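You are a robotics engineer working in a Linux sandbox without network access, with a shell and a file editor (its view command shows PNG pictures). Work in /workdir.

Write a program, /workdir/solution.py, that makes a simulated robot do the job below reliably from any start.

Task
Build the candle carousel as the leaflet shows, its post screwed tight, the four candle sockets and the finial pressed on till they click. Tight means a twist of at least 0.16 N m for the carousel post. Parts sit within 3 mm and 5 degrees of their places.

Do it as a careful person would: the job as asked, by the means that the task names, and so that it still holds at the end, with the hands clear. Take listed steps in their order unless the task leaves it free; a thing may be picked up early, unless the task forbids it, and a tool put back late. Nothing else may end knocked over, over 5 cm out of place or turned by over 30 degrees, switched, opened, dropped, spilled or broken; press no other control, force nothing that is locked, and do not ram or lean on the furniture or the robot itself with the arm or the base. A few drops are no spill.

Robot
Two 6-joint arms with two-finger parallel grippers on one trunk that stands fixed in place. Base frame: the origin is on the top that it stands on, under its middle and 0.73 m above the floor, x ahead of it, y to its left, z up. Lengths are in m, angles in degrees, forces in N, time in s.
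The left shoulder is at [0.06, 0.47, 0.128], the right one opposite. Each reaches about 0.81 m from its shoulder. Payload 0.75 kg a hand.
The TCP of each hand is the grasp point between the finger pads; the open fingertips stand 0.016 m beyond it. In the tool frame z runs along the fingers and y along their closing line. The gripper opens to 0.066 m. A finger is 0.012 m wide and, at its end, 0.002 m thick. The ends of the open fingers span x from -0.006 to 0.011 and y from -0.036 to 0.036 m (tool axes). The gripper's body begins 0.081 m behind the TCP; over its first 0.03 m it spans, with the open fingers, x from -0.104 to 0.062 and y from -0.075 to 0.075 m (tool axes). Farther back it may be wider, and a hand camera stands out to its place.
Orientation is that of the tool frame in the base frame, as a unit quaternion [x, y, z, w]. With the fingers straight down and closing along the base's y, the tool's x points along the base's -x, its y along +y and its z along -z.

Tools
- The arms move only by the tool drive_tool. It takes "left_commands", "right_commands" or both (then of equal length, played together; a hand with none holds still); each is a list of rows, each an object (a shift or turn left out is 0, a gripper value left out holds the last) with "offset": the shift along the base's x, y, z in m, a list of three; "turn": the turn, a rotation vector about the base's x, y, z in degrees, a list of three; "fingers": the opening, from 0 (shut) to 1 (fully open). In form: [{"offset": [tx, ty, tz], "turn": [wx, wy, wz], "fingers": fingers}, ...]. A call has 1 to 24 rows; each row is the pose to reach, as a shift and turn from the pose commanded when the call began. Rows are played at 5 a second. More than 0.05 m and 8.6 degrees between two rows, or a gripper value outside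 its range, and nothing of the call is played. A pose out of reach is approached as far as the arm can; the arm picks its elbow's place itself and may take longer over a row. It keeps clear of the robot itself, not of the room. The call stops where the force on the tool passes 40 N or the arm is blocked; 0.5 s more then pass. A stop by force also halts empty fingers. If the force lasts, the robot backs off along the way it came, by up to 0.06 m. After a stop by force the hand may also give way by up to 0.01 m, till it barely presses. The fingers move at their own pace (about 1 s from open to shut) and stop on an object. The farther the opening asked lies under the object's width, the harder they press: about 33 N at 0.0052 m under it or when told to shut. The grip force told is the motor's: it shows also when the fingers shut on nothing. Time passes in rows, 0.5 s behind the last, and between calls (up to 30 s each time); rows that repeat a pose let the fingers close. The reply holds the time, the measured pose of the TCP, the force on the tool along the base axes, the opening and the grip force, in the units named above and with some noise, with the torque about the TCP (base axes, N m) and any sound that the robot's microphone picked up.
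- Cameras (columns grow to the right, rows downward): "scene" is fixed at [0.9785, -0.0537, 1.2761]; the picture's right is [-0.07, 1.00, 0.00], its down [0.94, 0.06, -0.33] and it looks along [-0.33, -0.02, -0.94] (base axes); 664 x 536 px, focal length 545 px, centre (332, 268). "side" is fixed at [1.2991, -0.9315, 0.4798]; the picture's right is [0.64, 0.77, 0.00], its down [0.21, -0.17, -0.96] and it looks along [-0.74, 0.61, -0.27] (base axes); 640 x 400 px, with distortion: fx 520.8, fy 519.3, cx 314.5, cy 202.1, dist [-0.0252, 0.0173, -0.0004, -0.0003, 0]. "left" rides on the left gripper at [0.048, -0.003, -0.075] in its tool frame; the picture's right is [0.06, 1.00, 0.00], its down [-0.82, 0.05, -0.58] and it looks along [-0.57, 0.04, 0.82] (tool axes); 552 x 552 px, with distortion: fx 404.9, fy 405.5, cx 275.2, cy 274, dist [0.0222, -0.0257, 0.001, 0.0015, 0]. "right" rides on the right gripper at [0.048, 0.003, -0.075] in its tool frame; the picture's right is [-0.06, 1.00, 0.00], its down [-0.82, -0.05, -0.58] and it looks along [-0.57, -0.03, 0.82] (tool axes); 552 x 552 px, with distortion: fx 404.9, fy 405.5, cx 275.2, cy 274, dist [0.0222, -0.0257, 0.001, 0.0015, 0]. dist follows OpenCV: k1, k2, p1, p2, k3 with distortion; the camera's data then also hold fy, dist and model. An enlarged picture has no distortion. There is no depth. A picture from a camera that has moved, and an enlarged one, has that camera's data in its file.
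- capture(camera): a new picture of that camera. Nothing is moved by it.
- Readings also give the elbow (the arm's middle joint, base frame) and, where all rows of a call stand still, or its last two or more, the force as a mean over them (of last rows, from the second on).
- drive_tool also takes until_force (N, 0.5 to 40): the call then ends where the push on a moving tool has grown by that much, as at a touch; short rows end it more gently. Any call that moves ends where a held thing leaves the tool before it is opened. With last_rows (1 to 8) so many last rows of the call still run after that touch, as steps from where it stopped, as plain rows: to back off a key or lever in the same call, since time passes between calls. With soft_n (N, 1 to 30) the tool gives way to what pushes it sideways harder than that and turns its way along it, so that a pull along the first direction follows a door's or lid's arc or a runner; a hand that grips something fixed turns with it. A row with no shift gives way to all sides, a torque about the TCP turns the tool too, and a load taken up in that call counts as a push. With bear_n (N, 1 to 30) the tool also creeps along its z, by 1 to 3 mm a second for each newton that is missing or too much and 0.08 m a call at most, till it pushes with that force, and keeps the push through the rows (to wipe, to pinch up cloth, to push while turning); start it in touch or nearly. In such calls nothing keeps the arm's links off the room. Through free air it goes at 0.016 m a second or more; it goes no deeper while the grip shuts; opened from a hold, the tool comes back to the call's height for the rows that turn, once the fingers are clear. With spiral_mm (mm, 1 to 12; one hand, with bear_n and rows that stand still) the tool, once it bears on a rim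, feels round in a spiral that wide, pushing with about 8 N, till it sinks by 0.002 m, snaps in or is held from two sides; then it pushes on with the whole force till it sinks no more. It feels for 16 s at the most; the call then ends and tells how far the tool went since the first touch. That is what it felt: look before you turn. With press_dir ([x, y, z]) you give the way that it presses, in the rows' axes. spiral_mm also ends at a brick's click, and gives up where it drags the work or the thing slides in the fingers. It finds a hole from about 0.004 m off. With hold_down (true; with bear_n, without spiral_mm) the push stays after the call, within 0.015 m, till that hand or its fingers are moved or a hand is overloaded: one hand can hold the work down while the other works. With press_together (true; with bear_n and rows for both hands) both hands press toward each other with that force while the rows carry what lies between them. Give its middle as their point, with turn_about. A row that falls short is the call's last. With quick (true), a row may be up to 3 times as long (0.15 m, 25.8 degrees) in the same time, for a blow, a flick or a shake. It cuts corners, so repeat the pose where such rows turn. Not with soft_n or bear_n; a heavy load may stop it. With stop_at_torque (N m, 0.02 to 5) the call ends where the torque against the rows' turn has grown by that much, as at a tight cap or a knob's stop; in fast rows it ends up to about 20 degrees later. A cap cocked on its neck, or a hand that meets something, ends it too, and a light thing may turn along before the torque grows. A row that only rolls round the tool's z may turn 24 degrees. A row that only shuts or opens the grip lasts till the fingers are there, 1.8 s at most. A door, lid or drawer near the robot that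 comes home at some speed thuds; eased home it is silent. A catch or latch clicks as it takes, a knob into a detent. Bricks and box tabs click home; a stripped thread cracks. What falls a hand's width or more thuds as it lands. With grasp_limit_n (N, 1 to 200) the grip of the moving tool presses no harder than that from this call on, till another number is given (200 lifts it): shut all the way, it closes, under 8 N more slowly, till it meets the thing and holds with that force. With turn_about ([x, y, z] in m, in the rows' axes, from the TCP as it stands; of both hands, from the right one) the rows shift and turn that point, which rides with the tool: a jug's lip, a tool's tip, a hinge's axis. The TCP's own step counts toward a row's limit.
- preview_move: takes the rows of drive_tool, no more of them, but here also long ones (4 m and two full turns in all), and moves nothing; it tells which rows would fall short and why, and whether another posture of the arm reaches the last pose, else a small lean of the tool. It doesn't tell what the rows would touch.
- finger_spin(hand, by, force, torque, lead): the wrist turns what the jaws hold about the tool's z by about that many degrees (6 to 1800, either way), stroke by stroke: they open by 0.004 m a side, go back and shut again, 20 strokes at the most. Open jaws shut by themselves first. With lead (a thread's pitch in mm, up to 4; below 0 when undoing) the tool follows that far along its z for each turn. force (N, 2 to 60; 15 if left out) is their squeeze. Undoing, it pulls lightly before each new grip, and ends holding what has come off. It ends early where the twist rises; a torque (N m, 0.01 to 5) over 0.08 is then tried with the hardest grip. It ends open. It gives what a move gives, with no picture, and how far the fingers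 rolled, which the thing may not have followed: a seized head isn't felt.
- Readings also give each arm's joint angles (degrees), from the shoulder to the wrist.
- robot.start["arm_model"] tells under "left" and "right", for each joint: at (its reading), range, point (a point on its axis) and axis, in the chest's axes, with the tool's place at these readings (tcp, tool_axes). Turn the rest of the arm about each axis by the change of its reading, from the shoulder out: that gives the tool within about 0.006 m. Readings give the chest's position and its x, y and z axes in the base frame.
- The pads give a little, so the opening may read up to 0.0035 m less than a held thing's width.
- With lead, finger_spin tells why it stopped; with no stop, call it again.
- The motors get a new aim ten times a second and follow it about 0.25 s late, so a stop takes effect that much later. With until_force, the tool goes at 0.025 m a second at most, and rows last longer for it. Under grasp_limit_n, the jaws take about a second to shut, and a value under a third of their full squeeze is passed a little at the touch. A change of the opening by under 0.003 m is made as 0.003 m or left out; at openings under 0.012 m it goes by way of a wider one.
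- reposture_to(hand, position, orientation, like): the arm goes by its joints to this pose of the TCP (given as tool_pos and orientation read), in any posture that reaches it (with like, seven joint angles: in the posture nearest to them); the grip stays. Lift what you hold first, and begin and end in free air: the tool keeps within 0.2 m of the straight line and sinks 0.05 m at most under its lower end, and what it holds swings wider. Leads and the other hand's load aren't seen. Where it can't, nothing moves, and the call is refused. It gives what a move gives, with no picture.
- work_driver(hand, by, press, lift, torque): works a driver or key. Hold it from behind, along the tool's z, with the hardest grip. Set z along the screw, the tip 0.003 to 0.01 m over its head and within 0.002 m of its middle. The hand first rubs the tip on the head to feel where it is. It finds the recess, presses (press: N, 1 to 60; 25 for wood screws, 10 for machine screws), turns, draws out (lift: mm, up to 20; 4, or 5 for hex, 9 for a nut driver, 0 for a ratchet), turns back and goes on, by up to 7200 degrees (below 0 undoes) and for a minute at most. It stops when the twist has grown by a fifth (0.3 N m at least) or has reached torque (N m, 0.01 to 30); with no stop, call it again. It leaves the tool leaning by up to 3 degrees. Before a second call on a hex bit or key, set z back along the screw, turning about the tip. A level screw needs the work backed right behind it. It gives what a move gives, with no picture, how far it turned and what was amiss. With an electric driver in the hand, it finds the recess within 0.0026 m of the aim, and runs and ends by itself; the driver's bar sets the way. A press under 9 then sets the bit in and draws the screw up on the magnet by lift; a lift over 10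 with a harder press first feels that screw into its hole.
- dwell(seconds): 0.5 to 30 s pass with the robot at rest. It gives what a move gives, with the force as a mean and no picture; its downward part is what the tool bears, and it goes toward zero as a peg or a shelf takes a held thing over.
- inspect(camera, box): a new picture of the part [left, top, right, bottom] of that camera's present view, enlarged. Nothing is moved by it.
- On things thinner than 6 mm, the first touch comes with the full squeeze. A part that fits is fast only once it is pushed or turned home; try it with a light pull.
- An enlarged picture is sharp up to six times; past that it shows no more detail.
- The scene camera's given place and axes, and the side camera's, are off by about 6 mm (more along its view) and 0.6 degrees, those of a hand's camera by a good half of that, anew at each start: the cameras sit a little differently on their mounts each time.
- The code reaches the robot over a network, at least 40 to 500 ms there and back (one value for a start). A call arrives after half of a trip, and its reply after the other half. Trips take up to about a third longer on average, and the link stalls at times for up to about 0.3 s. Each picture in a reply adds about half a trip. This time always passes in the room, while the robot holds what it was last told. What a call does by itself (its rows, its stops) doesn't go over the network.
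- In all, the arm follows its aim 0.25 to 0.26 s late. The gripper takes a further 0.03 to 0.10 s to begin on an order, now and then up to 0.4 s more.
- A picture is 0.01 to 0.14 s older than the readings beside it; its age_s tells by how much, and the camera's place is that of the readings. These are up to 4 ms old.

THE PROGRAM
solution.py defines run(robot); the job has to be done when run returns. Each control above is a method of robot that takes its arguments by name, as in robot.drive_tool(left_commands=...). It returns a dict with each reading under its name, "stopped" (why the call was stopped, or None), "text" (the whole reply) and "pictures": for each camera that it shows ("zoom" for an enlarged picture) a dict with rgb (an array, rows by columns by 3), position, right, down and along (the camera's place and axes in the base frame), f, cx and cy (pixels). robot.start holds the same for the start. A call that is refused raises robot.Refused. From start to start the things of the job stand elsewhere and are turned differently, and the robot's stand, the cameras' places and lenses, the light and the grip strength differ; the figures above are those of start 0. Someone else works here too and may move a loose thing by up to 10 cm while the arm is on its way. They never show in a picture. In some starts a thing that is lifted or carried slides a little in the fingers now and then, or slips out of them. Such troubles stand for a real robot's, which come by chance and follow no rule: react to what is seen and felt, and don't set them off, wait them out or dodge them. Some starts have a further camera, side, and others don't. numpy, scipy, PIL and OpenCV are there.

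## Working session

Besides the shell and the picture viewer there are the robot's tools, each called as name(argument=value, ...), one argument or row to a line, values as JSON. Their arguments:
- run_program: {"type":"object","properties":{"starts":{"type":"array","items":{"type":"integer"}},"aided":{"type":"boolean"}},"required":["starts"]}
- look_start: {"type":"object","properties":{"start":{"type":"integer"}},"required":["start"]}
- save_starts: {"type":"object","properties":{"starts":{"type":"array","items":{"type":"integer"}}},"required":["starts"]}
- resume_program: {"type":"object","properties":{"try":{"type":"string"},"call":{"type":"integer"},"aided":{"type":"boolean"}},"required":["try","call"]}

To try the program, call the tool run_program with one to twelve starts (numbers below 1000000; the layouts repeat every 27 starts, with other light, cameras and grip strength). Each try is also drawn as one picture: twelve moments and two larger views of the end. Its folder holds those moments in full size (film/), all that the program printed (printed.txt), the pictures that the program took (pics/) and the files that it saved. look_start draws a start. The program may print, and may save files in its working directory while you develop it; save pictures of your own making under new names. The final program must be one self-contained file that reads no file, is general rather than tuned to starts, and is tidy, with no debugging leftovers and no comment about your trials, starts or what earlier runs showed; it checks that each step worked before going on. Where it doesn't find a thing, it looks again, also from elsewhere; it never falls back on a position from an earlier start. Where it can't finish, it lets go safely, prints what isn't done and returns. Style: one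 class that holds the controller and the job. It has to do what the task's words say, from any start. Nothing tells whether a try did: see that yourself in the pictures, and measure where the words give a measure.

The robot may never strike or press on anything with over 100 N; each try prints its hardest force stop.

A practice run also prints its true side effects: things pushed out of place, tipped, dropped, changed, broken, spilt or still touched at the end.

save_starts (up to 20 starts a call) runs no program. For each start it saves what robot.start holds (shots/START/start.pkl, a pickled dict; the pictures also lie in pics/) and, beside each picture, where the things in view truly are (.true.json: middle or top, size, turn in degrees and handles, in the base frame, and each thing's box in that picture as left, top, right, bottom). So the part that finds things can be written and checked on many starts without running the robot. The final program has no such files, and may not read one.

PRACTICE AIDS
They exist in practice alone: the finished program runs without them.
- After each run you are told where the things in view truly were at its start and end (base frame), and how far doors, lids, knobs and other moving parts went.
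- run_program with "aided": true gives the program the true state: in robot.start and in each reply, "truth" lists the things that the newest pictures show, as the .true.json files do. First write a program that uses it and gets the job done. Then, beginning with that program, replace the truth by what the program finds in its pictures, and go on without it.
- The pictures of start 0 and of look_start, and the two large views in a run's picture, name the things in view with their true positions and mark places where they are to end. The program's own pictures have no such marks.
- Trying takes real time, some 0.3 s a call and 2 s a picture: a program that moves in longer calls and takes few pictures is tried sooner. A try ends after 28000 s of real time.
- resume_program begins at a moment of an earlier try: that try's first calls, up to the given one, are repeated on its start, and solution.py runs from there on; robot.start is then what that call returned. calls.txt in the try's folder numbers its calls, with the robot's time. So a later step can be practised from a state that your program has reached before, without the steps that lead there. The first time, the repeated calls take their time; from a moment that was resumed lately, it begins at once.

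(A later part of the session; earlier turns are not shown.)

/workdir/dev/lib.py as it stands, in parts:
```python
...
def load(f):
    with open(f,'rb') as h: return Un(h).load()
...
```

```bash
cd /workdir/dev; cat p7.py h0.py
```

```text
# ---------------------------------------------------------------------------- the robot

# A joint lags behind its command by a sag under its load and, against its motion, by a play due to friction.
# The lag is linear in 30 numbers that are learned on the way: see lag_terms.
STIFFNESS = np.array([120, 190, 220, 65, 60, 14.4])
LAG = np.r_[np.zeros(12), -0.5 / STIFFNESS, np.array([0.15, 0.7, 0.45, 0.13, 0.17, 0.08, 0, 0.08, 0.02, 0, 0, 0]) * DEG]
LAG_SPREAD = np.r_[doubt(3, 8, 1, 1), np.full(6, 0.05 * DEG), 0.4 / STIFFNESS,
                   np.array([0.05, 0.3, 0.2, 0.04, 0.05, 0.03, 0, 0.04, 0.02, 0, 0, 0]) * DEG]
LAG_DRIFT = np.r_[np.zeros(6), np.full(6, 0.015 * DEG), np.zeros(18)]
SCATTER = doubt(0.5, 0.5, 0.13, 0.13)


def torques(slopes, lever, weight):
    """The joint torques of a weight that hangs on a lever from the tool."""
    return slopes.T @ np.r_[-weight * UP, np.cross(lever, -weight * UP)]


def lag_terms(side, joints, ways, push=0.0):
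    """The terms of the joints' lag: the first command's offset, a bias, the sag, and the play with and without load."""
    upper, fore, _, tool = chain(side, joints)
    slopes = jacobian(side, joints)
    load = sum(torques(slopes, apply(link, centre) - tool[:3, 3], weight) * (np.arange(6) < count)
               for link, centre, weight, count in ((upper, (0.02, 0, 0.2), 8, 2), (fore, (0, 0, 0.17), 7.5, 3),
                                                   (tool, (-0.012, 0, -0.11), 9, 6)))
    back = np.linalg.inv(slopes)
    borne = np.abs(load - torques(slopes, np.zeros(3), push))
    return np.c_[back[:, :3], back[:, 3:] @ tool[:3, :3], np.eye(6), np.diag(load), np.diag(ways), np.diag(ways * borne)]


class Carousel:
    """Drives the two arms and builds the carousel."""

    def __init__(self, robot):
        self.robot = robot
        self.arms = {side: Record(side=side, offsets=np.zeros(6), trim=np.zeros(6), held=None,
                                  lag=LAG, lag_doubt=np.diag(LAG_SPREAD ** 2)) for side in SHOULDERS}
        self.note(robot.start)
        for side, arm in self.arms.items():
            arm.command = arm.reading
            arm.given_mount = arm.mount = inverse(arm.tool) @ camera_pose(robot.start["pictures"][side])
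        self.eye = camera_pose(robot.start["pictures"]["scene"])
        self.base, self.ground, self.calibrated = None, None, False
        self.fixtures, self.loose, self.built, self.seats = [], [], [], []

    # ------------------------------------------------------------------------ moving

    def update(self, arm):
        """Works out where an arm and its load truly are."""
        arm.joints = arm.reading + arm.offsets + arm.trim
        arm.tool = forward(arm.side, arm.joints)
        if arm.held:
            arm.held.pose = arm.tool @ inverse(arm.grip)

    def note(self, reply):
        """Takes in the readings of a reply; the tool's pose refines the coarser joint angles."""
        for side, arm in self.arms.items():
            joints = np.delete(reply[side + "_joint angles"], 2) * DEG * JOINT_SIGNS[side]
            tool = frame(Rotation.from_quat(reply[side + "_orientation"]).as_matrix(), reply[side + "_tool_pos"])
            arm.reading = joints + joint_change(side, joints, tool, 0.3 * DEG)
            arm.opening = reply[side + "_gripper_width"]
            self.update(arm)
        return reply

    def drive(self, arm, commands):
        """Plays a list of joint commands as rows; gives the replies' text."""
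        poses, text = [forward(arm.side, arm.command)], ""
        for start, end in zip([arm.command, *commands], commands):
            poses += [forward(arm.side, joints) for joints in spaced(arm.side, [start, end], 0.045, 8 * DEG)[1:]]
        for first in range(0, len(poses) - 1, 24):
            changes = [difference(pose, poses[first]) for pose in poses[first + 1:first + 25]]
            rows = [{"offset": change[:3].tolist(), "turn": (change[3:] / DEG).tolist()} for change in changes]
            reply = self.note(self.robot.drive_tool(**{arm.side + "_commands": rows}))
            text += reply["text"]
            if reply["stopped"]:
                known = np.arange(len(LAG)) >= 6
                arm.command, arm.lag = arm.reading, arm.lag * known
                arm.lag_doubt = arm.lag_doubt * np.outer(known, known) + np.diag(np.r_[(LAG_SPREAD[:6] / 3) ** 2, 0 * LAG[6:]])
                raise Setback(f"the {arm.side} arm was stopped: {reply['stopped']}")
        arm.command = commands[-1]
        return text

    def follow(self, arm, postures, pace=0.03, push=0.0, free=True):
        """Leads the joints through postures, ahead by their lag, and pushes down with so many newtons."""
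        path = spaced(arm.side, [arm.reading, *(joints - arm.offsets - arm.trim for joints in postures)], pace)
        strains = [torques(jacobian(arm.side, joints), forward(arm.side, joints)[:3, :3] @ PAD, push) / STIFFNESS
                   for joints in path]
        ways = np.clip((np.diff(path, axis=0) + (strains[-1] if len(path) == 2 else 0)) / (0.04 * DEG), -1, 1)
        commands = [joints + strain + lag_terms(arm.side, joints, way, push) @ arm.lag
                    for joints, strain, way in zip(path, strains, [ways[0], *ways])]
        rest = path[-1] + strains[-1] + lag_terms(arm.side, path[-1], np.zeros(6)) @ arm.lag
        before = arm.reading
        text = self.drive(arm, commands + [commands[-1], rest])
        if free and not push:
            self.learn_lag(arm, path[-1], ways[-1] * (np.abs(ways[-1]) == 1) * (np.abs(path[-1] - before) > 0.1 * DEG))
        return text

    def learn_lag(self, arm, aim, ways):
        """Corrects the lag by how far the joints that moved ended from their aim (a Kalman filter)."""
        moved = ways != 0
        terms, back = lag_terms(arm.side, aim, ways)[moved], np.linalg.inv(jacobian(arm.side, aim))[moved]
        miss = (aim - arm.reading)[moved]
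        arm.lag_doubt = arm.lag_doubt + np.diag(LAG_DRIFT ** 2)
        expected = terms @ arm.lag_doubt @ terms.T + back * SCATTER ** 2 @ back.T + np.eye(len(miss)) * (0.05 * DEG) ** 2
        surprise = miss @ np.linalg.solve(expected, miss)
        gain = arm.lag_doubt @ terms.T @ np.linalg.inv(expected) / max(1.0, surprise / 20)
        arm.lag = arm.lag + gain @ miss
        arm.lag_doubt = arm.lag_doubt - gain @ terms @ arm.lag_doubt

    def move(self, arm, tool, tolerance=2 * MM, pace=0.012):
        """Takes the tool along a straight line to a pose, and corrects it till it is within a tolerance."""
        for _ in range(6):
            if norm(difference(tool, arm.tool) * [1, 1, 0.6, 0.04, 0.04, 0.04]) < tolerance:
                break
            self.follow(arm, straight(arm.side, arm.tool, tool), pace)

    def set_fingers(self, arm, opening):
        row = {"fingers": min(1.0, opening / WIDEST)}
        return self.note(self.robot.drive_tool(**{arm.side + "_commands": [row, row]}))

    def bodies(self):
        held = [arm.held for arm in self.arms.values()]
        return [body for body in (*self.fixtures, *self.built, *self.loose) if body not in held]

    def slack_for(self, arm, least=FAR):
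        """A function that tells how much room an arm and its load have in a posture."""
        room = make_room(self.bodies(), self.ground)

        def slack_at(joints):
            load = [Record(shape=arm.held.shape, pose=forward(arm.side, joints) @ inverse(arm.grip))] if arm.held else []
            return slack(room, limbs(arm.side, joints, arm.opening) + load, least)
        return slack_at

    def travel(self, arm, joints):
        """Takes an arm to a posture, over whatever is in the way."""
        arm.trim = np.zeros(6)
        self.update(arm)
        wanted = 0.02 if self.calibrated else 0.05
        self.follow(arm, find_route(arm.side, arm.joints, joints, self.slack_for(arm, wanted), wanted))

    def park(self, arm):
        way = np.sign(SHOULDERS[arm.side][1])
        joints = backward(arm.side, frame(pointing(way * 35 * DEG, 10 * DEG), (0.28, way * 0.62, 0.3)))
        if self.ground is None:
            self.follow(arm, [lifted(arm.side, arm.joints, 0.33), joints])
        elif np.abs(joints - arm.joints).max() > 10 * DEG:
            self.travel(arm, joints)

    def take_turn(self, side):
        """The arm of a side, with the other one out of its way."""
        for arm in self.arms.values():
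            if arm.side != side:
                self.park(arm)
        return self.arms[side]

    # ------------------------------------------------------------------------ looking

    def hand_view(self, arm):
        picture = self.robot.capture(camera=arm.side)["pictures"][arm.side]
        view = make_view(picture, arm.tool @ arm.mount)
        view.hands = limbs(arm.side, arm.joints, arm.opening)[:2]
        return view

    def scene_view(self, points=None):
        """A picture from the scene camera, enlarged to take in some points if they are given."""
        if points is None:
            picture = self.robot.capture(camera="scene")["pictures"]["scene"]
        else:
            whole = make_view(self.robot.start["pictures"]["scene"], self.eye)
            pixels, size = project(whole, points), np.array(whole.image.shape[1::-1])
            span = size * min(1.0, max(1 / 6, *np.ptp(pixels, axis=0) / size))
            corner = ((pixels.min(0) + pixels.max(0) - span) / 2).clip(0, size - span)
            picture = self.robot.inspect(camera="scene", box=np.r_[corner, corner + span].round().astype(int).tolist())["pictures"]["zoom"]
        view = make_view(picture, self.eye)
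        view.hands = [body for arm in self.arms.values() for body in limbs(arm.side, arm.joints, arm.opening)]
        return view

    def calibrate(self):
        """Finds the joints' offsets and the cameras' true places from pictures of the base."""
        given_eye, first_guess = self.eye, self.base.pose
        others = [body for body in self.bodies() if body is not self.base]

        def camera_of(sample):
            arm = self.arms.get(sample.side)
            return forward(arm.side, sample.reading + arm.offsets) @ arm.mount if arm else self.eye

        def sight(sample, search):
            sample.view.pose = camera_of(sample)
            sighting = sight_base(sample.view, self.base.pose, others, search)
            vars(sample).update(vars(sighting) if sighting else {"seen": None})

        def solve():
            arms, self.eye, self.base.pose = solve_calibration([s for s in samples if s.seen is not None], first_guess, given_eye)
            for side, (offsets, mount) in arms.items():
                arm = self.arms[side]
                arm.offsets, arm.mount = offsets, nudged(arm.given_mount, mount)
                self.update(arm)

        samples = [Record(side=None, view=self.scene_view(apply(self.base.pose, BASE.cloud * 1.15)))]
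        sight(samples[0], 0.01)
        for side in SHOULDERS:
            arm = self.take_turn(side)
            for joints in calibration_postures(side, self.base.pose[:3, 3], self.slack_for(arm, 0.06)):
                self.travel(arm, joints)
                view = self.hand_view(arm)
                view.hands = []
                samples.append(Record(side=side, view=view, reading=arm.reading, mount=arm.given_mount))
                sight(samples[-1], 0.08)
                solve()
        for sample in samples:
            sight(sample, 0.0)
        solve()
        self.samples = samples
        self.calibrated = True

    def measure(self, arm, bodies, search=0.0, scene=True):
        """Fits bodies to the hand's and the scene's picture, and corrects the arm's place and its grip."""
        views = [self.hand_view(arm)]
        views[0].doubt = doubt(1.0, 1.0, 0.25, 0.25)
        if scene:
            views.append(self.scene_view(np.vstack([apply(body.pose, body.shape.cloud[::5]) for body in bodies])))
        others = [body for body in self.bodies() if body not in bodies]
        fit(views, bodies, others, search)
        tool = views[0].pose @ inverse(arm.mount)
        arm.trim = arm.trim + joint_change(arm.side, arm.joints, tool, 2 * DEG)
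        if arm.held in bodies:
            arm.grip = inverse(arm.held.pose) @ tool
        self.update(arm)
        return views

    # ------------------------------------------------------------------------ handling

    def pick(self, part, hold):
        arm = self.take_turn(hold.side)
        width = part.shape.grip[1]
        self.set_fingers(arm, width + GAPE)
        self.travel(arm, backward(arm.side, backed_off(hold.tool, STAND_OFF)))
        planned = inverse(part.pose) @ hold.tool
        part.doubt = doubt(6, 1, 2, 10)
        self.measure(arm, [part], 0.012, scene=False)
        if part.match < 0.5:
            raise Setback(f"the {part.shape.name} is not where it was")
        self.move(arm, backed_off(part.pose @ planned, 0.022))
        part.doubt = doubt(1, 1, 1, 3)
        self.measure(arm, [part], scene=False)
        self.move(arm, part.pose @ planned, 0.8 * MM, 0.006)
        self.set_fingers(arm, 0.0)
        if not -6 * MM < arm.opening - width < 3 * MM:
            raise Setback(f"the fingers missed the {part.shape.name}")
        arm.held, arm.grip = part, hold.grip
        part.pose = arm.tool @ inverse(arm.grip)
        self.move(arm, shifted(arm.tool, UP * LIFT), 4 * MM, 0.006)
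        part.doubt = doubt(1.5, 1.5, 3, 3)
        self.measure(arm, [part], 0.004, scene=False)
        return arm

    def tool_for(self, arm, pose, near):
        """The tool's pose, turned like another one, that puts the held part on a pose whatever its spin."""
        part = near @ inverse(arm.grip)
        return frame(swing(part[:3, 2], pose[:3, 2]) @ part[:3, :3], pose[:3, 3]) @ arm.grip

    def lower(self, arm, tool, step=2.5 * MM):
        """Lowers the tool in steps along a line to a pose or onto what stops it; gives the height that is left."""
        stalls = 0
        while stalls < 2 and (left := arm.tool[2, 3] - tool[2, 3]) > 0.3 * MM:
            drop = min(step, max(left, 1.5 * MM))
            self.follow(arm, straight(arm.side, arm.tool, shifted(tool, UP * (left - drop))), push=1.5 * stalls, free=False)
            stalls = stalls + 1 if tool[2, 3] + left - arm.tool[2, 3] < 0.3 * drop else 0
        return arm.tool[2, 3] - tool[2, 3]

    def relax(self, arm):
        self.drive(arm, [arm.reading + lag_terms(arm.side, arm.reading, np.zeros(6)) @ arm.lag])

    def orbit(self, arm, hub, tool, start, end, push=0.0, sink=0.0):
        """Swings the tool, given by its pose at angle 0, round the axis of a hub from one angle to another."""
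        angles = np.linspace(start, end, int(abs(end - start) / (4 * DEG)) + 2)
        poses = [hub @ frame(about_z(angle), -UP * sink * (angle - start)) @ inverse(hub) @ tool for angle in angles]
        return self.follow(arm, [straight(arm.side, pose, pose)[0] for pose in poses], 0.01, push, free=not arm.held)

    def release(self, arm):
        self.relax(arm)
        self.set_fingers(arm, arm.held.shape.grip[1] + GAPE)
        arm.held = None
        self.move(arm, backed_off(arm.tool, STAND_OFF), 5 * MM, 0.006)

    def bring(self, arm, goal):
        """Carries the held part to just above a goal; gives the tool's pose at the goal."""
        hold = best_hold(arm.side, arm.grip, goal, goal.depth + 0.012, make_room(self.bodies() + [goal], self.ground))
        if hold is None:
            raise Setback(f"the {goal.shape.name} cannot be put there as it is held")
        above = backward(arm.side, shifted(hold.tool, UP * (goal.depth + 0.012)))
        self.travel(arm, lifted(arm.side, above, hold.tool[2, 3] + goal.depth + 0.025))
        self.move(arm, shifted(hold.tool, UP * (goal.depth + 0.008)))
        return hold.tool

    def line_up(self, arm, seat, near, height):
        """Steers the held part to a height over its seat by what the cameras show."""
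        for look in range(5):
            arm.held.doubt = doubt(1.5, 1.5, 3, 3)
            seat.host.doubt = doubt(0.5, 0.2, 0.1, 0.3)
            self.measure(arm, [arm.held, seat.host], 0.0 if look else 0.004)
            seat.pose = seat.host.pose @ frame(position=seat.place)
            tool = self.tool_for(arm, seat.pose, near)
            above = shifted(tool, UP * height)
            error = difference(above, arm.tool)
            self.move(arm, above, 0.6 * MM)
            if norm(error * [1, 1, 0.3, 0.02, 0.02, 0.02]) < 1.5 * MM:
                break
        return tool

    def add_seats(self, host):
        for shape, place, depth in SEATS.get(host.shape, []):
            self.seats.append(Record(shape=shape, host=host, place=place * MM, depth=depth * MM,
                                     pose=host.pose @ frame(position=place * MM)))

    def choose(self, shape):
        """A loose part of a shape, the hold to pick it up with, and where to take it."""
        seats = [seat for seat in self.seats if seat.shape is shape]
        room = make_room(self.bodies(), self.ground)
        for seat in seats:
            seat.holds = all_holds(seat, seat.depth + 0.012, make_room(self.bodies() + [seat], self.ground))
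        plans = [(*plan_carry(part, seats, room), part) for part in self.loose if part.shape is shape]
        cost, hold, goal, part = min(plans, key=lambda plan: plan[0], default=(np.inf,) * 4)
        if cost == np.inf:
            raise Setback(f"no {shape.name} is within reach")
        return part, hold, goal


# ---- development hooks
import pickle, time, os
np.set_printoptions(linewidth=200, suppress=True, precision=2)
E6 = np.repeat([MM, DEG], 3)
def truth_bodies(truth):
    out=[]
    for t in truth:
        n=t['name']; S=[s for k,s in (('base',BASE),('socket',SOCKET),('post',POST),('turntable',TURNTABLE),('figure',FIGURE),('wheel',WHEEL),('finial',FINIAL),('carousel candle',CANDLE)) if k in n]
        if not S: continue
        S=S[0]; tilt=t.get('tilt',0)*DEG
        R=about_z((t['yaw']-90)*DEG)@about_y(tilt) if tilt>.2 else about_z(t['yaw']*DEG)
        out.append(make_body(S,frame(R,np.array(t['centre'])-R[:,2]*S.height/2)))
    return out
SHAPES={s.name:s for s in [BASE,*ORDER]}
LIMBS=[*FINGERS,PALM,*LINKS]
class Spy:
    def __init__(s,r): s.r=r; s.start=r.start; s.Refused=r.Refused; s.n=0; s.last=r.start; s.pics=[]
    def __getattr__(s,k):
        def call(**kw):
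            s.n+=1; r=getattr(s.r,k)(**kw)
            if r.get('pictures'): s.pics.append(r); s.pic=r
            else:
                s.last=r
                with open('texts.txt','a') as f: print(s.n,k,repr(r['text']),[(q,r[q]) for q in r if q not in s.start and q not in('text','stopped')],file=f)
            return r
        return call
class Pk(pickle.Pickler):
    def persistent_id(s,o):
        if isinstance(o,Record):
            for k,v in SHAPES.items():
                if o is v: return k
            for k,v in enumerate(LIMBS):
                if o is v: return k
    def reducer_override(s,o):
        if type(o) is Record: return (SimpleNamespace,(),dict(vars(o)))
        return NotImplemented
class Un(pickle.Unpickler):
    def persistent_load(s,k): return SHAPES[k] if isinstance(k,str) else LIMBS[k]
    def find_class(s,m,n): return Record if n=='SimpleNamespace' else super().find_class(m,n)
def dump(o,f):
    with open(f,'wb') as h: Pk(h).dump(o)
def load(f):
    with open(f,'rb') as h: return Un(h).load()
def slim(v): return Record(**{**vars(v),'image':v.image.round().astype(np.uint8),'edge_maps':None})
class Dev(Carousel):
    def __init__(s,robot,state=None):
        s.k=0
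        if state:
            vars(s).update(load(state)); s.robot=Spy(robot); s.robot.start=s.start0; s.robot.n=s.n0
        else: super().__init__(Spy(robot))
    def catch_up(s,run,call):
        with open(run+'/drive.pkl','rb') as f:
            try:
                while True:
                    r=pickle.load(f)
                    if r[7]<=call: a=s.arms[r[0]]; a.command=r[2][-1]; a.lag=r[8]
            except EOFError: pass
        s.robot.n=call; s.note(s.robot.r.start)
    def tr(s,tag='',names=('base','post')):
        s.scene_view(apply(s.base.pose,BASE.cloud)); print(tag,*['%s %s y%d t%s'%(t['name'].split()[-1],t['centre'],t['yaw'],t['tilt']) for t in s.robot.pic['truth'] if t['name'].split()[-1] in names])
    def get(s,shape):
        for k in range(3):
            part,hold,goal=s.choose(shape)
            try: return part,s.pick(part,hold),goal
            except Setback as e:
                print('setback',e); s.park(s.arms[hold.side]); s.true_survey()
    def save(s,name):
        d={k:v for k,v in vars(s).items() if k not in('robot','samples','follow')}; d['start0']=s.robot.start; d['n0']=s.robot.n
        dump(d,name+'.pkl'); print('saved',name,'call',s.robot.n)
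    def measure(s,arm,bodies,search=0.0,scene=True):
        before=[b.pose for b in bodies]; t0=arm.tool; n=len(s.robot.pics)
        views=super().measure(arm,bodies,search,scene); s.k+=1
        truth=[t for r in s.robot.pics[n:] for t in r.get('truth',[])]; s.robot.pics=[]
        dump(dict(views=[slim(v) for v in views],bodies=bodies,before=before,t0=t0,arm=arm,others=[b for b in s.bodies() if b not in bodies and b.shape.name in SHAPES],truth=truth),'m%03d.pkl'%s.k)
        print('m%d'%s.k,'tool',(difference(arm.tool,t0)/E6).round(1),*['%s %s %.2f'%(b.shape.name[:4],(difference(b.pose,p)/E6).round(1),b.match) for b,p in zip(bodies,before)])
        return views
    def true_survey(s):
        v=s.scene_view(); B=truth_bodies(s.robot.pic['truth'])
        if s.base is None: s.base=[b for b in B if b.shape is BASE][0]; s.built=[s.base]
        s.loose=[b for b in B if b.shape is not BASE and not any(o.shape is b.shape and norm(middle_of(o)-middle_of(b))<.008 for o in s.built)]
        if s.ground is None or not s.seats:
            s.ground=map_ground(v); s.fixtures=find_leaflet(v,s.ground)+find_rack([b for b in B if b.shape is CANDLE])
    def show(s,arm,tool,tag=''):
        r=s.robot.last; k=arm.side
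        print(tag,(difference(arm.tool,tool)/E6).round(1),'F',r.get(k+'_wrist_force'),'T',r.get(k+'_ft_torque'),'w%.1f'%(arm.opening*1e3),*[(q,r[q]) for q in r if 'sound' in q or 'heard' in q])
    def peek(s,arm,goal,tag=''):
        r=s.robot.last; k=arm.side; F=r.get(k+'_wrist_force'); tau=s.tau(arm); G=r.get(k+'_grasp_force'); snd=[l for l in r['text'].split('\n') if 'sound' in l or 'heard' in l or 'click' in l]
        v=s.hand_view(arm); b=arm.held; b.doubt=doubt(2,2,5,5); g=arm.grip; fit([v],[b],[],.003); arm.grip=inverse(b.pose)@arm.tool
        e=difference(b.pose,goal.pose)/E6; A=about_z(-bearing(arm.tool[:3,1])+np.pi/2); sw=spin_of(swing(UP,b.pose[:3,2]))/DEG
        print(tag,'foot',(A@e[:3]).round(1),'tilt',(A@sw)[:2].round(1),'pad',(apply(arm.grip,PAD)/MM).round(1),'F',(A@F).round(0),'lag',s.strain(arm).round(1),*snd)
    def drive(s,arm,aims,**o):
        rec=[arm.side,arm.command,np.array(aims),arm.reading]
        try: return super().drive(arm,aims,**o)
        finally:
            r=s.robot.last; rec+=[arm.reading,np.r_[r[arm.side+'_wrist_force'],r[arm.side+'_ft_torque']],r['t'],s.robot.n,arm.lag]
            with open('drive.pkl','ab') as f: pickle.dump(rec,f)
    def tau(s,arm):
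        r=s.robot.last; return jacobian(arm.side,arm.reading).T@np.r_[r[arm.side+'_wrist_force'],r[arm.side+'_ft_torque']]
    def strain(s,arm): return (arm.command-arm.reading-lag_terms(arm.side,arm.reading,np.zeros(6))@arm.lag)/DEG
    def follow(s,arm,postures,*a,**k):
        t=super().follow(arm,postures,*a,**k); e=difference(arm.tool,forward(arm.side,postures[-1]))/E6
        with open('land.txt','a') as f: print(s.robot.n,arm.side[0],len(postures),e.round(1),file=f)
        return t
```

```bash
cd /workdir/dev; for i in 12 14 15 16; do echo "#### e$i"; cat e$i.py; done
```

```text
#### e12
TIP=np.array([8,0,15])*MM
def run(robot):
    c=Dev(robot,'/workdir/runs/017_start0/s0.pkl')
    part,arm,seat=c.get(SOCKET); near=c.bring(arm,seat); tool=c.line_up(arm,seat,near,seat.depth+.003)
    print('lean',angle_between(tool[:3,2],-UP)/DEG,arm.joints/DEG); c.save('s1')
    c.lower(arm,tool); c.peek(arm,seat,'low'); c.relax(arm); c.set_fingers(arm,.029); arm.held=None; c.loose.remove(part); c.built.append(part)
    c.move(arm,shifted(arm.tool,UP*.02),3*MM,.006); c.set_fingers(arm,.015); c.save('s2')
    def look(tag):
        part.doubt=doubt(2,2,5,5); v=c.hand_view(arm); fit([v],[part],[],.003); A=about_z(-bearing(arm.tool[:3,1])+np.pi/2)
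        print(tag,'foot',(A@(part.pose[:3,3]-seat.pose[:3,3])/MM).round(1),'tilt',(A@spin_of(swing(UP,part.pose[:3,2])))[:2]/DEG,'%.2f'%part.match,'tip',(A@(apply(arm.tool,TIP)-seat.pose[:3,3])/MM).round(1),'F',(A@c.robot.last[arm.side+'_wrist_force']).round(0))
    look('rel')
    top=frame(tool[:3,:3],seat.pose[:3,3]+UP*.026-tool[:3,:3]@TIP); c.move(arm,shifted(top,UP*.008),.7*MM); c.lower(arm,top); look('touch')
    fix=np.zeros(6)
    for push in range(4,32,3):
        aim=shifted(top,UP*(arm.tool[2,3]-top[2,3]))
        text=c.follow(arm,[backward(arm.side,nudged(aim,fix),5*DEG)],push=push); e=difference(aim,arm.tool); e[2]=0; fix+=.6*e; look('p%d'%push)
        if 'click' in text: print(c.robot.last.keys(),text); break
    c.relax(arm); c.move(arm,shifted(top,UP*.02),3*MM); look('end'); c.tr('',('base','socket'))
#### e14
def run(robot):
    c=Dev(robot,'/workdir/runs/019_start0/s5.pkl'); arm=c.arms['left']; post=c.built[-1]; B=c.arms['right']
    c.base.pose=c.base.pose@frame(about_z(-26*DEG)); grip=grasp(.009,-44*DEG)
    def at(a): return frame(about_z(a),post.pose[:3,3])@grip
    hub=frame(position=post.pose[:3,3]); c.orbit(arm,hub,hub@grip,43*DEG,99*DEG); c.move(arm,backed_off(at(99*DEG),.01))
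    c.set_fingers(B,0); ax=pointing(50*DEG,30*DEG); T=frame(ax,post.pose[:3,3]+polar(.055,-130*DEG)-ax@[.008,0,.015])
    c.travel(B,backward('right',shifted(T,UP*.03))); c.move(B,shifted(T,UP*.01)); c.lower(B,T)
    for p in (5,10,15): c.follow(B,[backward('right',T)],push=p); c.show(B,T,'B')
    for k in range(2):
        post.doubt=doubt(2,.3,.3,.01); c.base.doubt=doubt(2,.1,.1,3); c.measure(arm,[post,c.base],.003,scene=False); c.move(arm,backed_off(at(99*DEG),.004*(1-k)),.8*MM)
    def rd(tag):
        T=[]
        for _ in range(4): c.note(c.robot.dwell(seconds=.5)); T.append(c.tau(arm)[5])
        print(tag,'lag %.1f'%c.strain(arm)[5],'tau %.3f %.3f'%(np.mean(T),np.std(T)),(difference(arm.tool,hub@frame(about_z(a))@grip)/E6).round(1),end='')
    hub=frame(position=post.pose[:3,3]); c.save('s6')
    for n in range(2):
        a=99*DEG; c.set_fingers(arm,0); rd('0'); c.tr()
        for k in range(6):
            c.orbit(arm,hub,hub@grip,a,a-10*DEG,push=.1); a-=10*DEG; rd('a%d'%(10*k+10)); c.tr()
        c.relax(arm); c.set_fingers(arm,.034); rd('open'); c.tr(); c.orbit(arm,hub,hub@grip,a,99*DEG); c.move(arm,at(99*DEG),.8*MM)
#### e15
def run(robot):
    c=Dev(robot,'/workdir/runs/018_start0/s3.pkl'); c.catch_up('/workdir/runs/018_start0',246); arm=c.arms['left']; post=c.built[-1]
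    c.base.pose=shifted(c.base.pose,[-.012,.013,0])@frame(about_z(-4*DEG)); post.pose=c.base.pose@frame(position=UP*.016)
    hub=frame(position=post.pose[:3,3]); ax=pointing(-45*DEG,35*DEG); c.orbit(arm,hub,hub@grasp(.045,35*DEG),30*DEG,-45*DEG); ax=pointing(-45*DEG,35*DEG)
    for z in (10,0,-15):
        post.doubt=doubt(2,.5,1,.01); c.base.doubt=doubt(2,.1,.1,3); c.measure(arm,[post,c.base],.003,scene=False)
        T=frame(ax,post.pose[:3,3]+UP*.085-ax@[.003,0,z*MM]); c.move(arm,T,.8*MM); r=c.set_fingers(arm,0); T=arm.tool; print('z',z,'w',arm.opening,r['left_grasp_force'])
        for push in (8,14,20,26):
            c.follow(arm,[backward('left',shifted(T,-UP*.004))],push=push); F=[]; d=difference(arm.tool,T)[:3]/MM; f0=c.robot.last['left_wrist_force'][2]
            F=c.note(c.robot.dwell(seconds=3))['left_wrist_force']
            print(' p',push,d.round(1),f0,'then',(difference(arm.tool,T)[:3]/MM).round(1),F,c.strain(arm)[1:3].round(1))
            if d[2]<-18: break
        c.relax(arm); c.set_fingers(arm,.018)
#### e16
def run(robot):
    c=Dev(robot,'/workdir/runs/024_start0/s6.pkl'); arm=c.arms['left']; post=c.built[-1]; grip=grasp(.008,-44*DEG); hub=frame(position=post.pose[:3,3])
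    def at(a): return hub@frame(about_z(a*DEG))@grip
    def rd(tag,a):
        T=[c.tau(arm)[5]]
        for _ in range(2): c.note(c.robot.dwell(seconds=.5)); T.append(c.tau(arm)[5])
        print(tag,'lag %.1f'%c.strain(arm)[5],'tau %.2f'%np.mean(T),'G',c.robot.last['left_grasp_force'],'w%.1f'%(arm.opening*1e3),(difference(arm.tool,at(a))/E6)[:3].round(1),end='')
        c.scene_view(apply(c.base.pose,BASE.cloud)); print([t['yaw'] for t in c.robot.pic['truth'] if t['name'][9:] in('base','post')])
    def shut(n): c.note(c.robot.drive_tool(left_commands=[{'fingers':0}]*3,grasp_limit_n=n))
    c.orbit(arm,hub,hub@grip,99*DEG,55*DEG); c.move(arm,at(55),.8*MM); shut(200)
    for a in (55,70,85): c.orbit(arm,hub,hub@grip,a*DEG,(a+15)*DEG,push=.1); rd('undo',a+15)
    for n in (8,14,20,26,200,200):
        c.relax(arm); c.set_fingers(arm,.034)
        if n>8: c.orbit(arm,hub,hub@grip,70*DEG,100*DEG)
        c.move(arm,at(100),.8*MM); shut(n)
        for a in (100,85): c.orbit(arm,hub,hub@grip,a*DEG,(a-15)*DEG,push=.1); rd('n%d'%n,a-15)
```

View /workdir/start0/pics/000_scene.png

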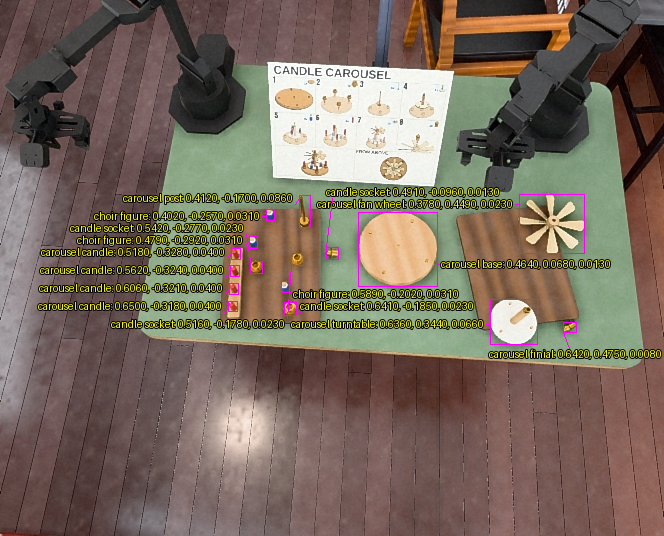

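```bash
cd /workdir/dev; cat dbg.py t_spot.py t_plan.py vm.py; cat e13.py e11.py; python - <<'E'
import json
d=json.load(open('/workdir/shots/0/pics/000_scene.true.json'))
print(type(d), d.keys() if isinstance(d,dict) else len(d))
L=d if isinstance(d,list) else d['things']
for t in L: print(t)
E
```

```text
"""development drawing helpers (import after the library)"""
import cv2, numpy as np
def rgb(v): return np.clip(v.image,0,255).astype(np.uint8)
def draw(v,outs,z=1,col=(0,255,255),im=None):
    im=cv2.resize(rgb(v),None,fx=z,fy=z,interpolation=cv2.INTER_CUBIC) if im is None else im
    for c in outs:
        for u in c.pixels: cv2.circle(im,tuple(np.round(((u+.5)*z-.5)*16).astype(int)),8,col,-1,cv2.LINE_AA,4)
    return im
def label(im,t):
    cv2.rectangle(im,(0,0),(9*len(t),18),(0,0,0),-1); cv2.putText(im,t,(2,14),0,.5,(255,255,0),1,cv2.LINE_AA); return im
def sheet(ims,cols,size=None,out='/tmp/m.png'):
    if size: ims=[cv2.resize(i,(size,size*i.shape[0]//i.shape[1]),interpolation=cv2.INTER_AREA) for i in ims]
    h=max(i.shape[0] for i in ims); w=max(i.shape[1] for i in ims); W=np.zeros((h*((len(ims)+cols-1)//cols),w*cols,3),np.uint8)
    for k,i in enumerate(ims): W[k//cols*h:k//cols*h+i.shape[0],k%cols*w:k%cols*w+i.shape[1]]=i
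    cv2.imwrite(out,W[...,::-1])
def truth_bodies(L,truth):
    out=[]
    for t in truth:
        n=t['name']; S=[s for k,s in (('base',L.BASE),('socket',L.SOCKET),('post',L.POST),('turntable',L.TURNTABLE),('figure',L.FIGURE),('wheel',L.WHEEL),('finial',L.FINIAL),('carousel candle',L.CANDLE)) if k in n]
        if not S: continue
        S=S[0]; h=S.cloud[:,2].max(); tilt=t.get('tilt',0)*L.DEG
        R=L.about_z((t['yaw']-90)*L.DEG)@L.about_y(tilt) if tilt>.2 else L.about_z(t['yaw']*L.DEG)
        p=np.array(t['centre'])-R[:,2]*h/2
        out.append(L.Record(shape=S,pose=L.frame(R,p),doubt=L.FIXED))
    return out
import sys,pickle,time
import lib as L
from lib import *
from dbg import *
np.set_printoptions(linewidth=200,suppress=True,precision=3)
ALL=[BASE,SOCKET,POST,TURNTABLE,FIGURE,CANDLE,WHEEL,FINIAL]; ims=[]
for s in (0,1,3,4,8,11,15,16):
    log=pickle.load(open(f'runs/010_start{s}/log.pkl','rb')); B=truth_bodies(L,log[0]['truth']); p=log[0]['pictures']['scene']; v=make_view(p,camera_pose(p)); v.doubt=doubt(6,10,.6,.6)
    big=[b for b in B if b.shape in(BASE,TURNTABLE,WHEEL)]; fit([v],big,B,search=.03,reaches=(8,6,4,3,2)); v.doubt=FIXED
    t=time.time(); g=map_ground(v); fx=find_leaflet(v,g); found=[]; t1=time.time()
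    for r in log[1:]: w=make_view(r['pictures']['zoom'],v.pose); found+=spot(w,ALL,g,fx+found)
    fx+=find_rack([b for b in found if b.shape is CANDLE]); out=''
    for b in B:
        c=min((f for f in found if f.shape is b.shape),key=lambda f:norm(middle_of(f)-middle_of(b)),default=None)
        e=norm(middle_of(c)-middle_of(b))*1000 if c else 999; a=angle_between(c.pose[:3,2],b.pose[:3,2])/DEG if c else 999
        if e>3 or a>6 or c.match<.6 or c.share<.55: out+=' | %s %.0fmm %.0fdeg m%.2f s%.2f'%(b.shape.name,e,a,c.match if c else 0,c.share if c else 0)
    print(s,len(found),'%.1fs %.1fs'%(t1-t,time.time()-t1),fx[0].pose[:2,3],round(bearing(fx[0].pose[:3,0])/DEG),round(np.ptp(fx[0].shape.cloud[:,1])-.02,3),out)
    im=draw(v,[contour(v,b) for b in fx+found]+[Record(pixels=project(v,g.rim+UP*.003))]); ims.append(im)
sheet(ims[:6],3,520)
import sys,pickle,time
import lib as L
from lib import *
from dbg import *
np.set_printoptions(linewidth=200,suppress=True,precision=3)
def show(c): return '-' if c[1] is None else '%s%d c%.1f(%.0f,%.0f)'%(c[1].side[0],round(c[1].lean/DEG),c[0],c[1].slack*1e3,c[2].slack*1e3)
for s in (0,1,3,4,8,11,15,16):
    log=pickle.load(open(f'runs/010_start{s}/log.pkl','rb')); B=truth_bodies(L,log[0]['truth']); p=log[0]['pictures']['scene']; v=make_view(p,camera_pose(p)); v.doubt=doubt(6,10,.6,.6)
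    big=[b for b in B if b.shape in(BASE,TURNTABLE,WHEEL)]; fit([v],big,B,search=.03,reaches=(8,6,4,3,2)); v.doubt=FIXED
    g=map_ground(v); fx=find_leaflet(v,g)+find_rack([b for b in B if b.shape is CANDLE]); t=time.time()
    base=[b for b in B if b.shape is BASE][0]; P=base.pose; built=[]; print('start',s,P[:2,3])
    at=lambda r,a,z:P@frame(position=polar(r*MM,a*DEG,z*MM))
    for shape,seats,rise in((SOCKET,[at(78,45+90*k,16) for k in range(4)],.02),(POST,[at(0,0,16)],.025),(TURNTABLE,[at(0,0,30)],.15),(FIGURE,[at(42,30+120*k,35) for k in range(3)],.02),
        (CANDLE,[at(78,45+90*k,30) for k in range(4)],.025),(WHEEL,[at(0,0,129.6)],.05),(FINIAL,[at(0,0,158)],.02)):
        mine=[b for b in B if b.shape is shape]; room=make_room(B+fx+built,g); H=[all_holds(b,.03,room) for b in mine]
        B=[b for b in B if b not in mine]; new=[make_body(shape,p) for p in seats]; built+=new; room=make_room(B+fx+built,g); G=[all_holds(b,rise,room) for b in new]
        def rng(h):
            return '/'.join('%s%d..%d'%(sd[0],min(k[1] for k in h if k[0]==sd),max(k[1] for k in h if k[0]==sd)) for sd in SHOULDERS if any(k[0]==sd for k in h)) or 'NONE'
        if s in(3,): print(' ',shape.name,'pick',[('' if standing(b) else 'L')+rng(h) for b,h in zip(mine,H)],'seat',[rng(h) for h in G])
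        print('  ',shape.name,[show(min((best_carry(h,k) for k in G),key=lambda c:c[0])) for h in H],'noseat',sum(not k for k in G),'nopick',sum(not k for k in H)) if s in(3,) or not all(G+H) else 0
    print('  %.1fs'%(time.time()-t))
import sys
from lib import *
from dbg import draw,sheet,label
# vm.py RUN k1 k2 .. : crops of the measurements with contours
run=sys.argv[1]; ims=[]; half=float(os.environ.get('H',.035)); N=int(os.environ.get('N',400))
for k in sys.argv[2:]:
    m=load(f'runs/{run}/m%03d.pkl'%int(k))
    for v in m['views']:
        v.image=v.image.astype(np.float32); b=m['bodies'][0]; P=apply(b.pose,UP*min(b.shape.height/2,float(os.environ.get('Z',.01)))); u=project(v,P); r=half*pixels_per_metre(v,P); z=N/(2*r)
        A=np.array([[z,0,N/2-z*u[0]],[0,z,N/2-z*u[1]]]); im=cv2.warpAffine(np.clip(255*(v.image/255)**.7,0,255).astype(np.uint8),A,(N,N),flags=cv2.INTER_CUBIC)
        if not os.environ.get('RAW'):
          for b in m['bodies']:
            for p in contour(v,b,[o for o in m['bodies']+m['others'] if o is not b]).pixels: cv2.circle(im,tuple(np.round((p*z+A[:,2])*16).astype(int)),10,(0,255,255),-1,cv2.LINE_AA,4)
        ims.append(label(im,k))
sheet(ims,int(os.environ.get('C',3)))
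TIP=np.array([3.1,0,7.2])*MM
def run(robot):
    c=Dev(robot,'/workdir/runs/021_start0/s2.pkl'); arm=c.arms['right']; part=c.built[-1]; seat=min(c.seats,key=lambda s:norm(s.pose[:3,3]-part.pose[:3,3]))
    c.set_fingers(arm,0.); tool=arm.tool
    def look(tag):
        part.doubt=doubt(2,2,5,5); v=c.hand_view(arm); fit([v],[part],[],.003); A=about_z(-bearing(arm.tool[:3,1])+np.pi/2)
        print(tag,'foot',(A@(part.pose[:3,3]-seat.pose[:3,3])/MM).round(1),'tilt',(A@spin_of(swing(UP,part.pose[:3,2])))[:2]/DEG,'%.2f'%part.match,'tip',(A@(apply(arm.tool,TIP)-seat.pose[:3,3])/MM).round(1),'F',(A@c.robot.last[arm.side+'_wrist_force']).round(0),(difference(arm.tool,top)[3:]/DEG).round(1))
    top=frame(tool[:3,:3],seat.pose[:3,3]+UP*.026-tool[:3,:3]@TIP); c.move(arm,shifted(top,UP*.014),.7*MM); c.lower(arm,top); look('touch')
    fix=np.zeros(6)
    for push in (3,5,7,9,11,13,15,17,0):
        text=c.follow(arm,[backward(arm.side,nudged(top,fix),5*DEG)],push=push,free=False); e=difference(top,arm.tool); e[2]=0; fix+=.8*e; look('p%d'%push)
    c.relax(arm); c.move(arm,shifted(top,UP*.02),3*MM); look('end'); c.tr('',('base','socket')); c.save('s3')
def run(robot):
    c=Dev(robot,'/workdir/runs/018_start0/s3.pkl'); c.catch_up('/workdir/runs/018_start0',246); arm=c.arms['left']; post=c.built[-1]
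    c.base.pose=shifted(c.base.pose,[-.012,.013,0])@frame(about_z(-4*DEG)); post.pose=c.base.pose@frame(position=UP*.016)
    post.doubt=doubt(2,.5,1,.01); c.base.doubt=doubt(2,.1,.1,3); c.measure(arm,[post,c.base],.003)
    c.move(arm,backed_off(arm.tool,.05),5*MM); hub=frame(position=post.pose[:3,3])
    w=best_sweep(hub,[grasp(.009,-44*DEG)],.033,make_room(c.bodies(),c.ground),60*DEG); print(w.side,w.start/DEG,w.end/DEG)
    arm=c.take_turn(w.side); c.set_fingers(arm,.034)
    def at(a): return frame(about_z(a),post.pose[:3,3])@w.grip
    c.travel(arm,backward(w.side,backed_off(at(w.start),.05))); c.move(arm,backed_off(at(w.start),.02)); print(arm.joints/DEG)
    for k in range(2):
        post.doubt=doubt(2,.3,.3,.01); c.base.doubt=doubt(2,.1,.1,3); c.measure(arm,[post,c.base],.003,scene=k==0); c.move(arm,backed_off(at(w.start),.004*(1-k)),.8*MM)
    c.set_fingers(arm,0); print('width',arm.opening); c.save('s4'); hub=frame(position=post.pose[:3,3]); a=w.start
    def rd(tag):
        T=[]
        for _ in range(3): c.note(c.robot.dwell(seconds=.5)); T.append(c.tau(arm)[5])
        print(tag,'lag',c.strain(arm).round(1),'tau',np.array(T),'err',(difference(arm.tool,hub@frame(about_z(a))@w.grip)/E6).round(1))
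    rd('0')
    for k in range(7):
        c.orbit(arm,hub,hub@w.grip,a,a-8*DEG,push=.1); a-=8*DEG; rd('a%d'%(8*k+8)); c.tr()
    c.relax(arm); rd('relax'); c.set_fingers(arm,.034); rd('open'); c.tr(); c.save('s5')
<class 'dict'> dict_keys(['time_s', 'things'])
{'name': 'carousel base', 'centre': [0.464, 0.068, 0.013], 'size': [0.196, 0.196, 0.026], 'yaw': -160.0, 'tilt': 0, 'foot_top_z': [0.0, 0.026], 'box': [358, 212, 437, 286]}
{'name': 'carousel candle', 'centre': [0.65, -0.318, 0.04], 'size': [0.014, 0.014, 0.059], 'yaw': 94.0, 'tilt': 0, 'foot_top_z': [0.01, 0.069], 'box': [228, 301, 237, 311]}
{'name': 'carousel candle', 'centre': [0.606, -0.321, 0.04], 'size': [0.014, 0.014, 0.059], 'yaw': 94.0, 'tilt': 0, 'foot_top_z': [0.01, 0.069], 'box': [229, 283, 238, 294]}
{'name': 'carousel candle', 'centre': [0.562, -0.324, 0.04], 'size': [0.014, 0.014, 0.059], 'yaw': 94.0, 'tilt': 0, 'foot_top_z': [0.01, 0.069], 'box': [230, 265, 239, 276]}
{'name': 'carousel candle', 'centre': [0.518, -0.328, 0.04], 'size': [0.014, 0.014, 0.059], 'yaw': 94.0, 'tilt': 0, 'foot_top_z': [0.01, 0.069], 'box': [231, 248, 240, 259]}
{'name': 'carousel turntable', 'centre': [0.636, 0.344, 0.066], 'size': [0.108, 0.108, 0.111], 'yaw': 160.0, 'tilt': 0, 'foot_top_z': [0.01, 0.121], 'box': [490, 299, 537, 344]}
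{'name': 'choir figure', 'centre': [0.479, -0.292, 0.031], 'size': [0.018, 0.018, 0.042], 'yaw': -136.0, 'tilt': 0, 'foot_top_z': [0.01, 0.052], 'box': [249, 236, 257, 248]}
{'name': 'choir figure', 'centre': [0.402, -0.257, 0.031], 'size': [0.018, 0.018, 0.042], 'yaw': -53.0, 'tilt': 0, 'foot_top_z': [0.01, 0.052], 'box': [266, 209, 274, 220]}
{'name': 'choir figure', 'centre': [0.589, -0.202, 0.031], 'size': [0.018, 0.018, 0.042], 'yaw': 136.0, 'tilt': 0, 'foot_top_z': [0.01, 0.052], 'box': [281, 281, 289, 292]}
{'name': 'carousel fan wheel', 'centre': [0.378, 0.449, 0.023], 'size': [0.16, 0.16, 0.026], 'yaw': 43.0, 'tilt': 0, 'foot_top_z': [0.01, 0.036], 'box': [519, 194, 584, 253]}
{'name': 'carousel post', 'centre': [0.412, -0.17, 0.086], 'size': [0.026, 0.026, 0.152], 'yaw': 94.0, 'tilt': 0, 'foot_top_z': [0.01, 0.162], 'box': [299, 195, 310, 227]}
{'name': 'candle socket', 'centre': [0.542, -0.277, 0.023], 'size': [0.03, 0.03, 0.026], 'yaw': 105.0, 'tilt': 0, 'foot_top_z': [0.01, 0.036], 'box': [250, 261, 262, 273]}
{'name': 'candle socket', 'centre': [0.641, -0.185, 0.023], 'size': [0.03, 0.03, 0.026], 'yaw': -88.0, 'tilt': 0, 'foot_top_z': [0.01, 0.036], 'box': [284, 302, 296, 315]}
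{'name': 'candle socket', 'centre': [0.491, -0.096, 0.013], 'size': [0.03, 0.03, 0.026], 'yaw': -1.0, 'tilt': 106, 'foot_top_z': [-0.008, 0.035], 'box': [326, 247, 338, 259]}
{'name': 'candle socket', 'centre': [0.516, -0.178, 0.023], 'size': [0.03, 0.03, 0.026], 'yaw': 62.0, 'tilt': 0, 'foot_top_z': [0.01, 0.036], 'box': [291, 253, 303, 265]}
{'name': 'carousel finial', 'centre': [0.642, 0.475, 0.008], 'size': [0.017, 0.017, 0.032], 'yaw': 36.0, 'tilt': 87, 'foot_top_z': [-0.004, 0.021], 'box': [563, 322, 576, 332]}
```

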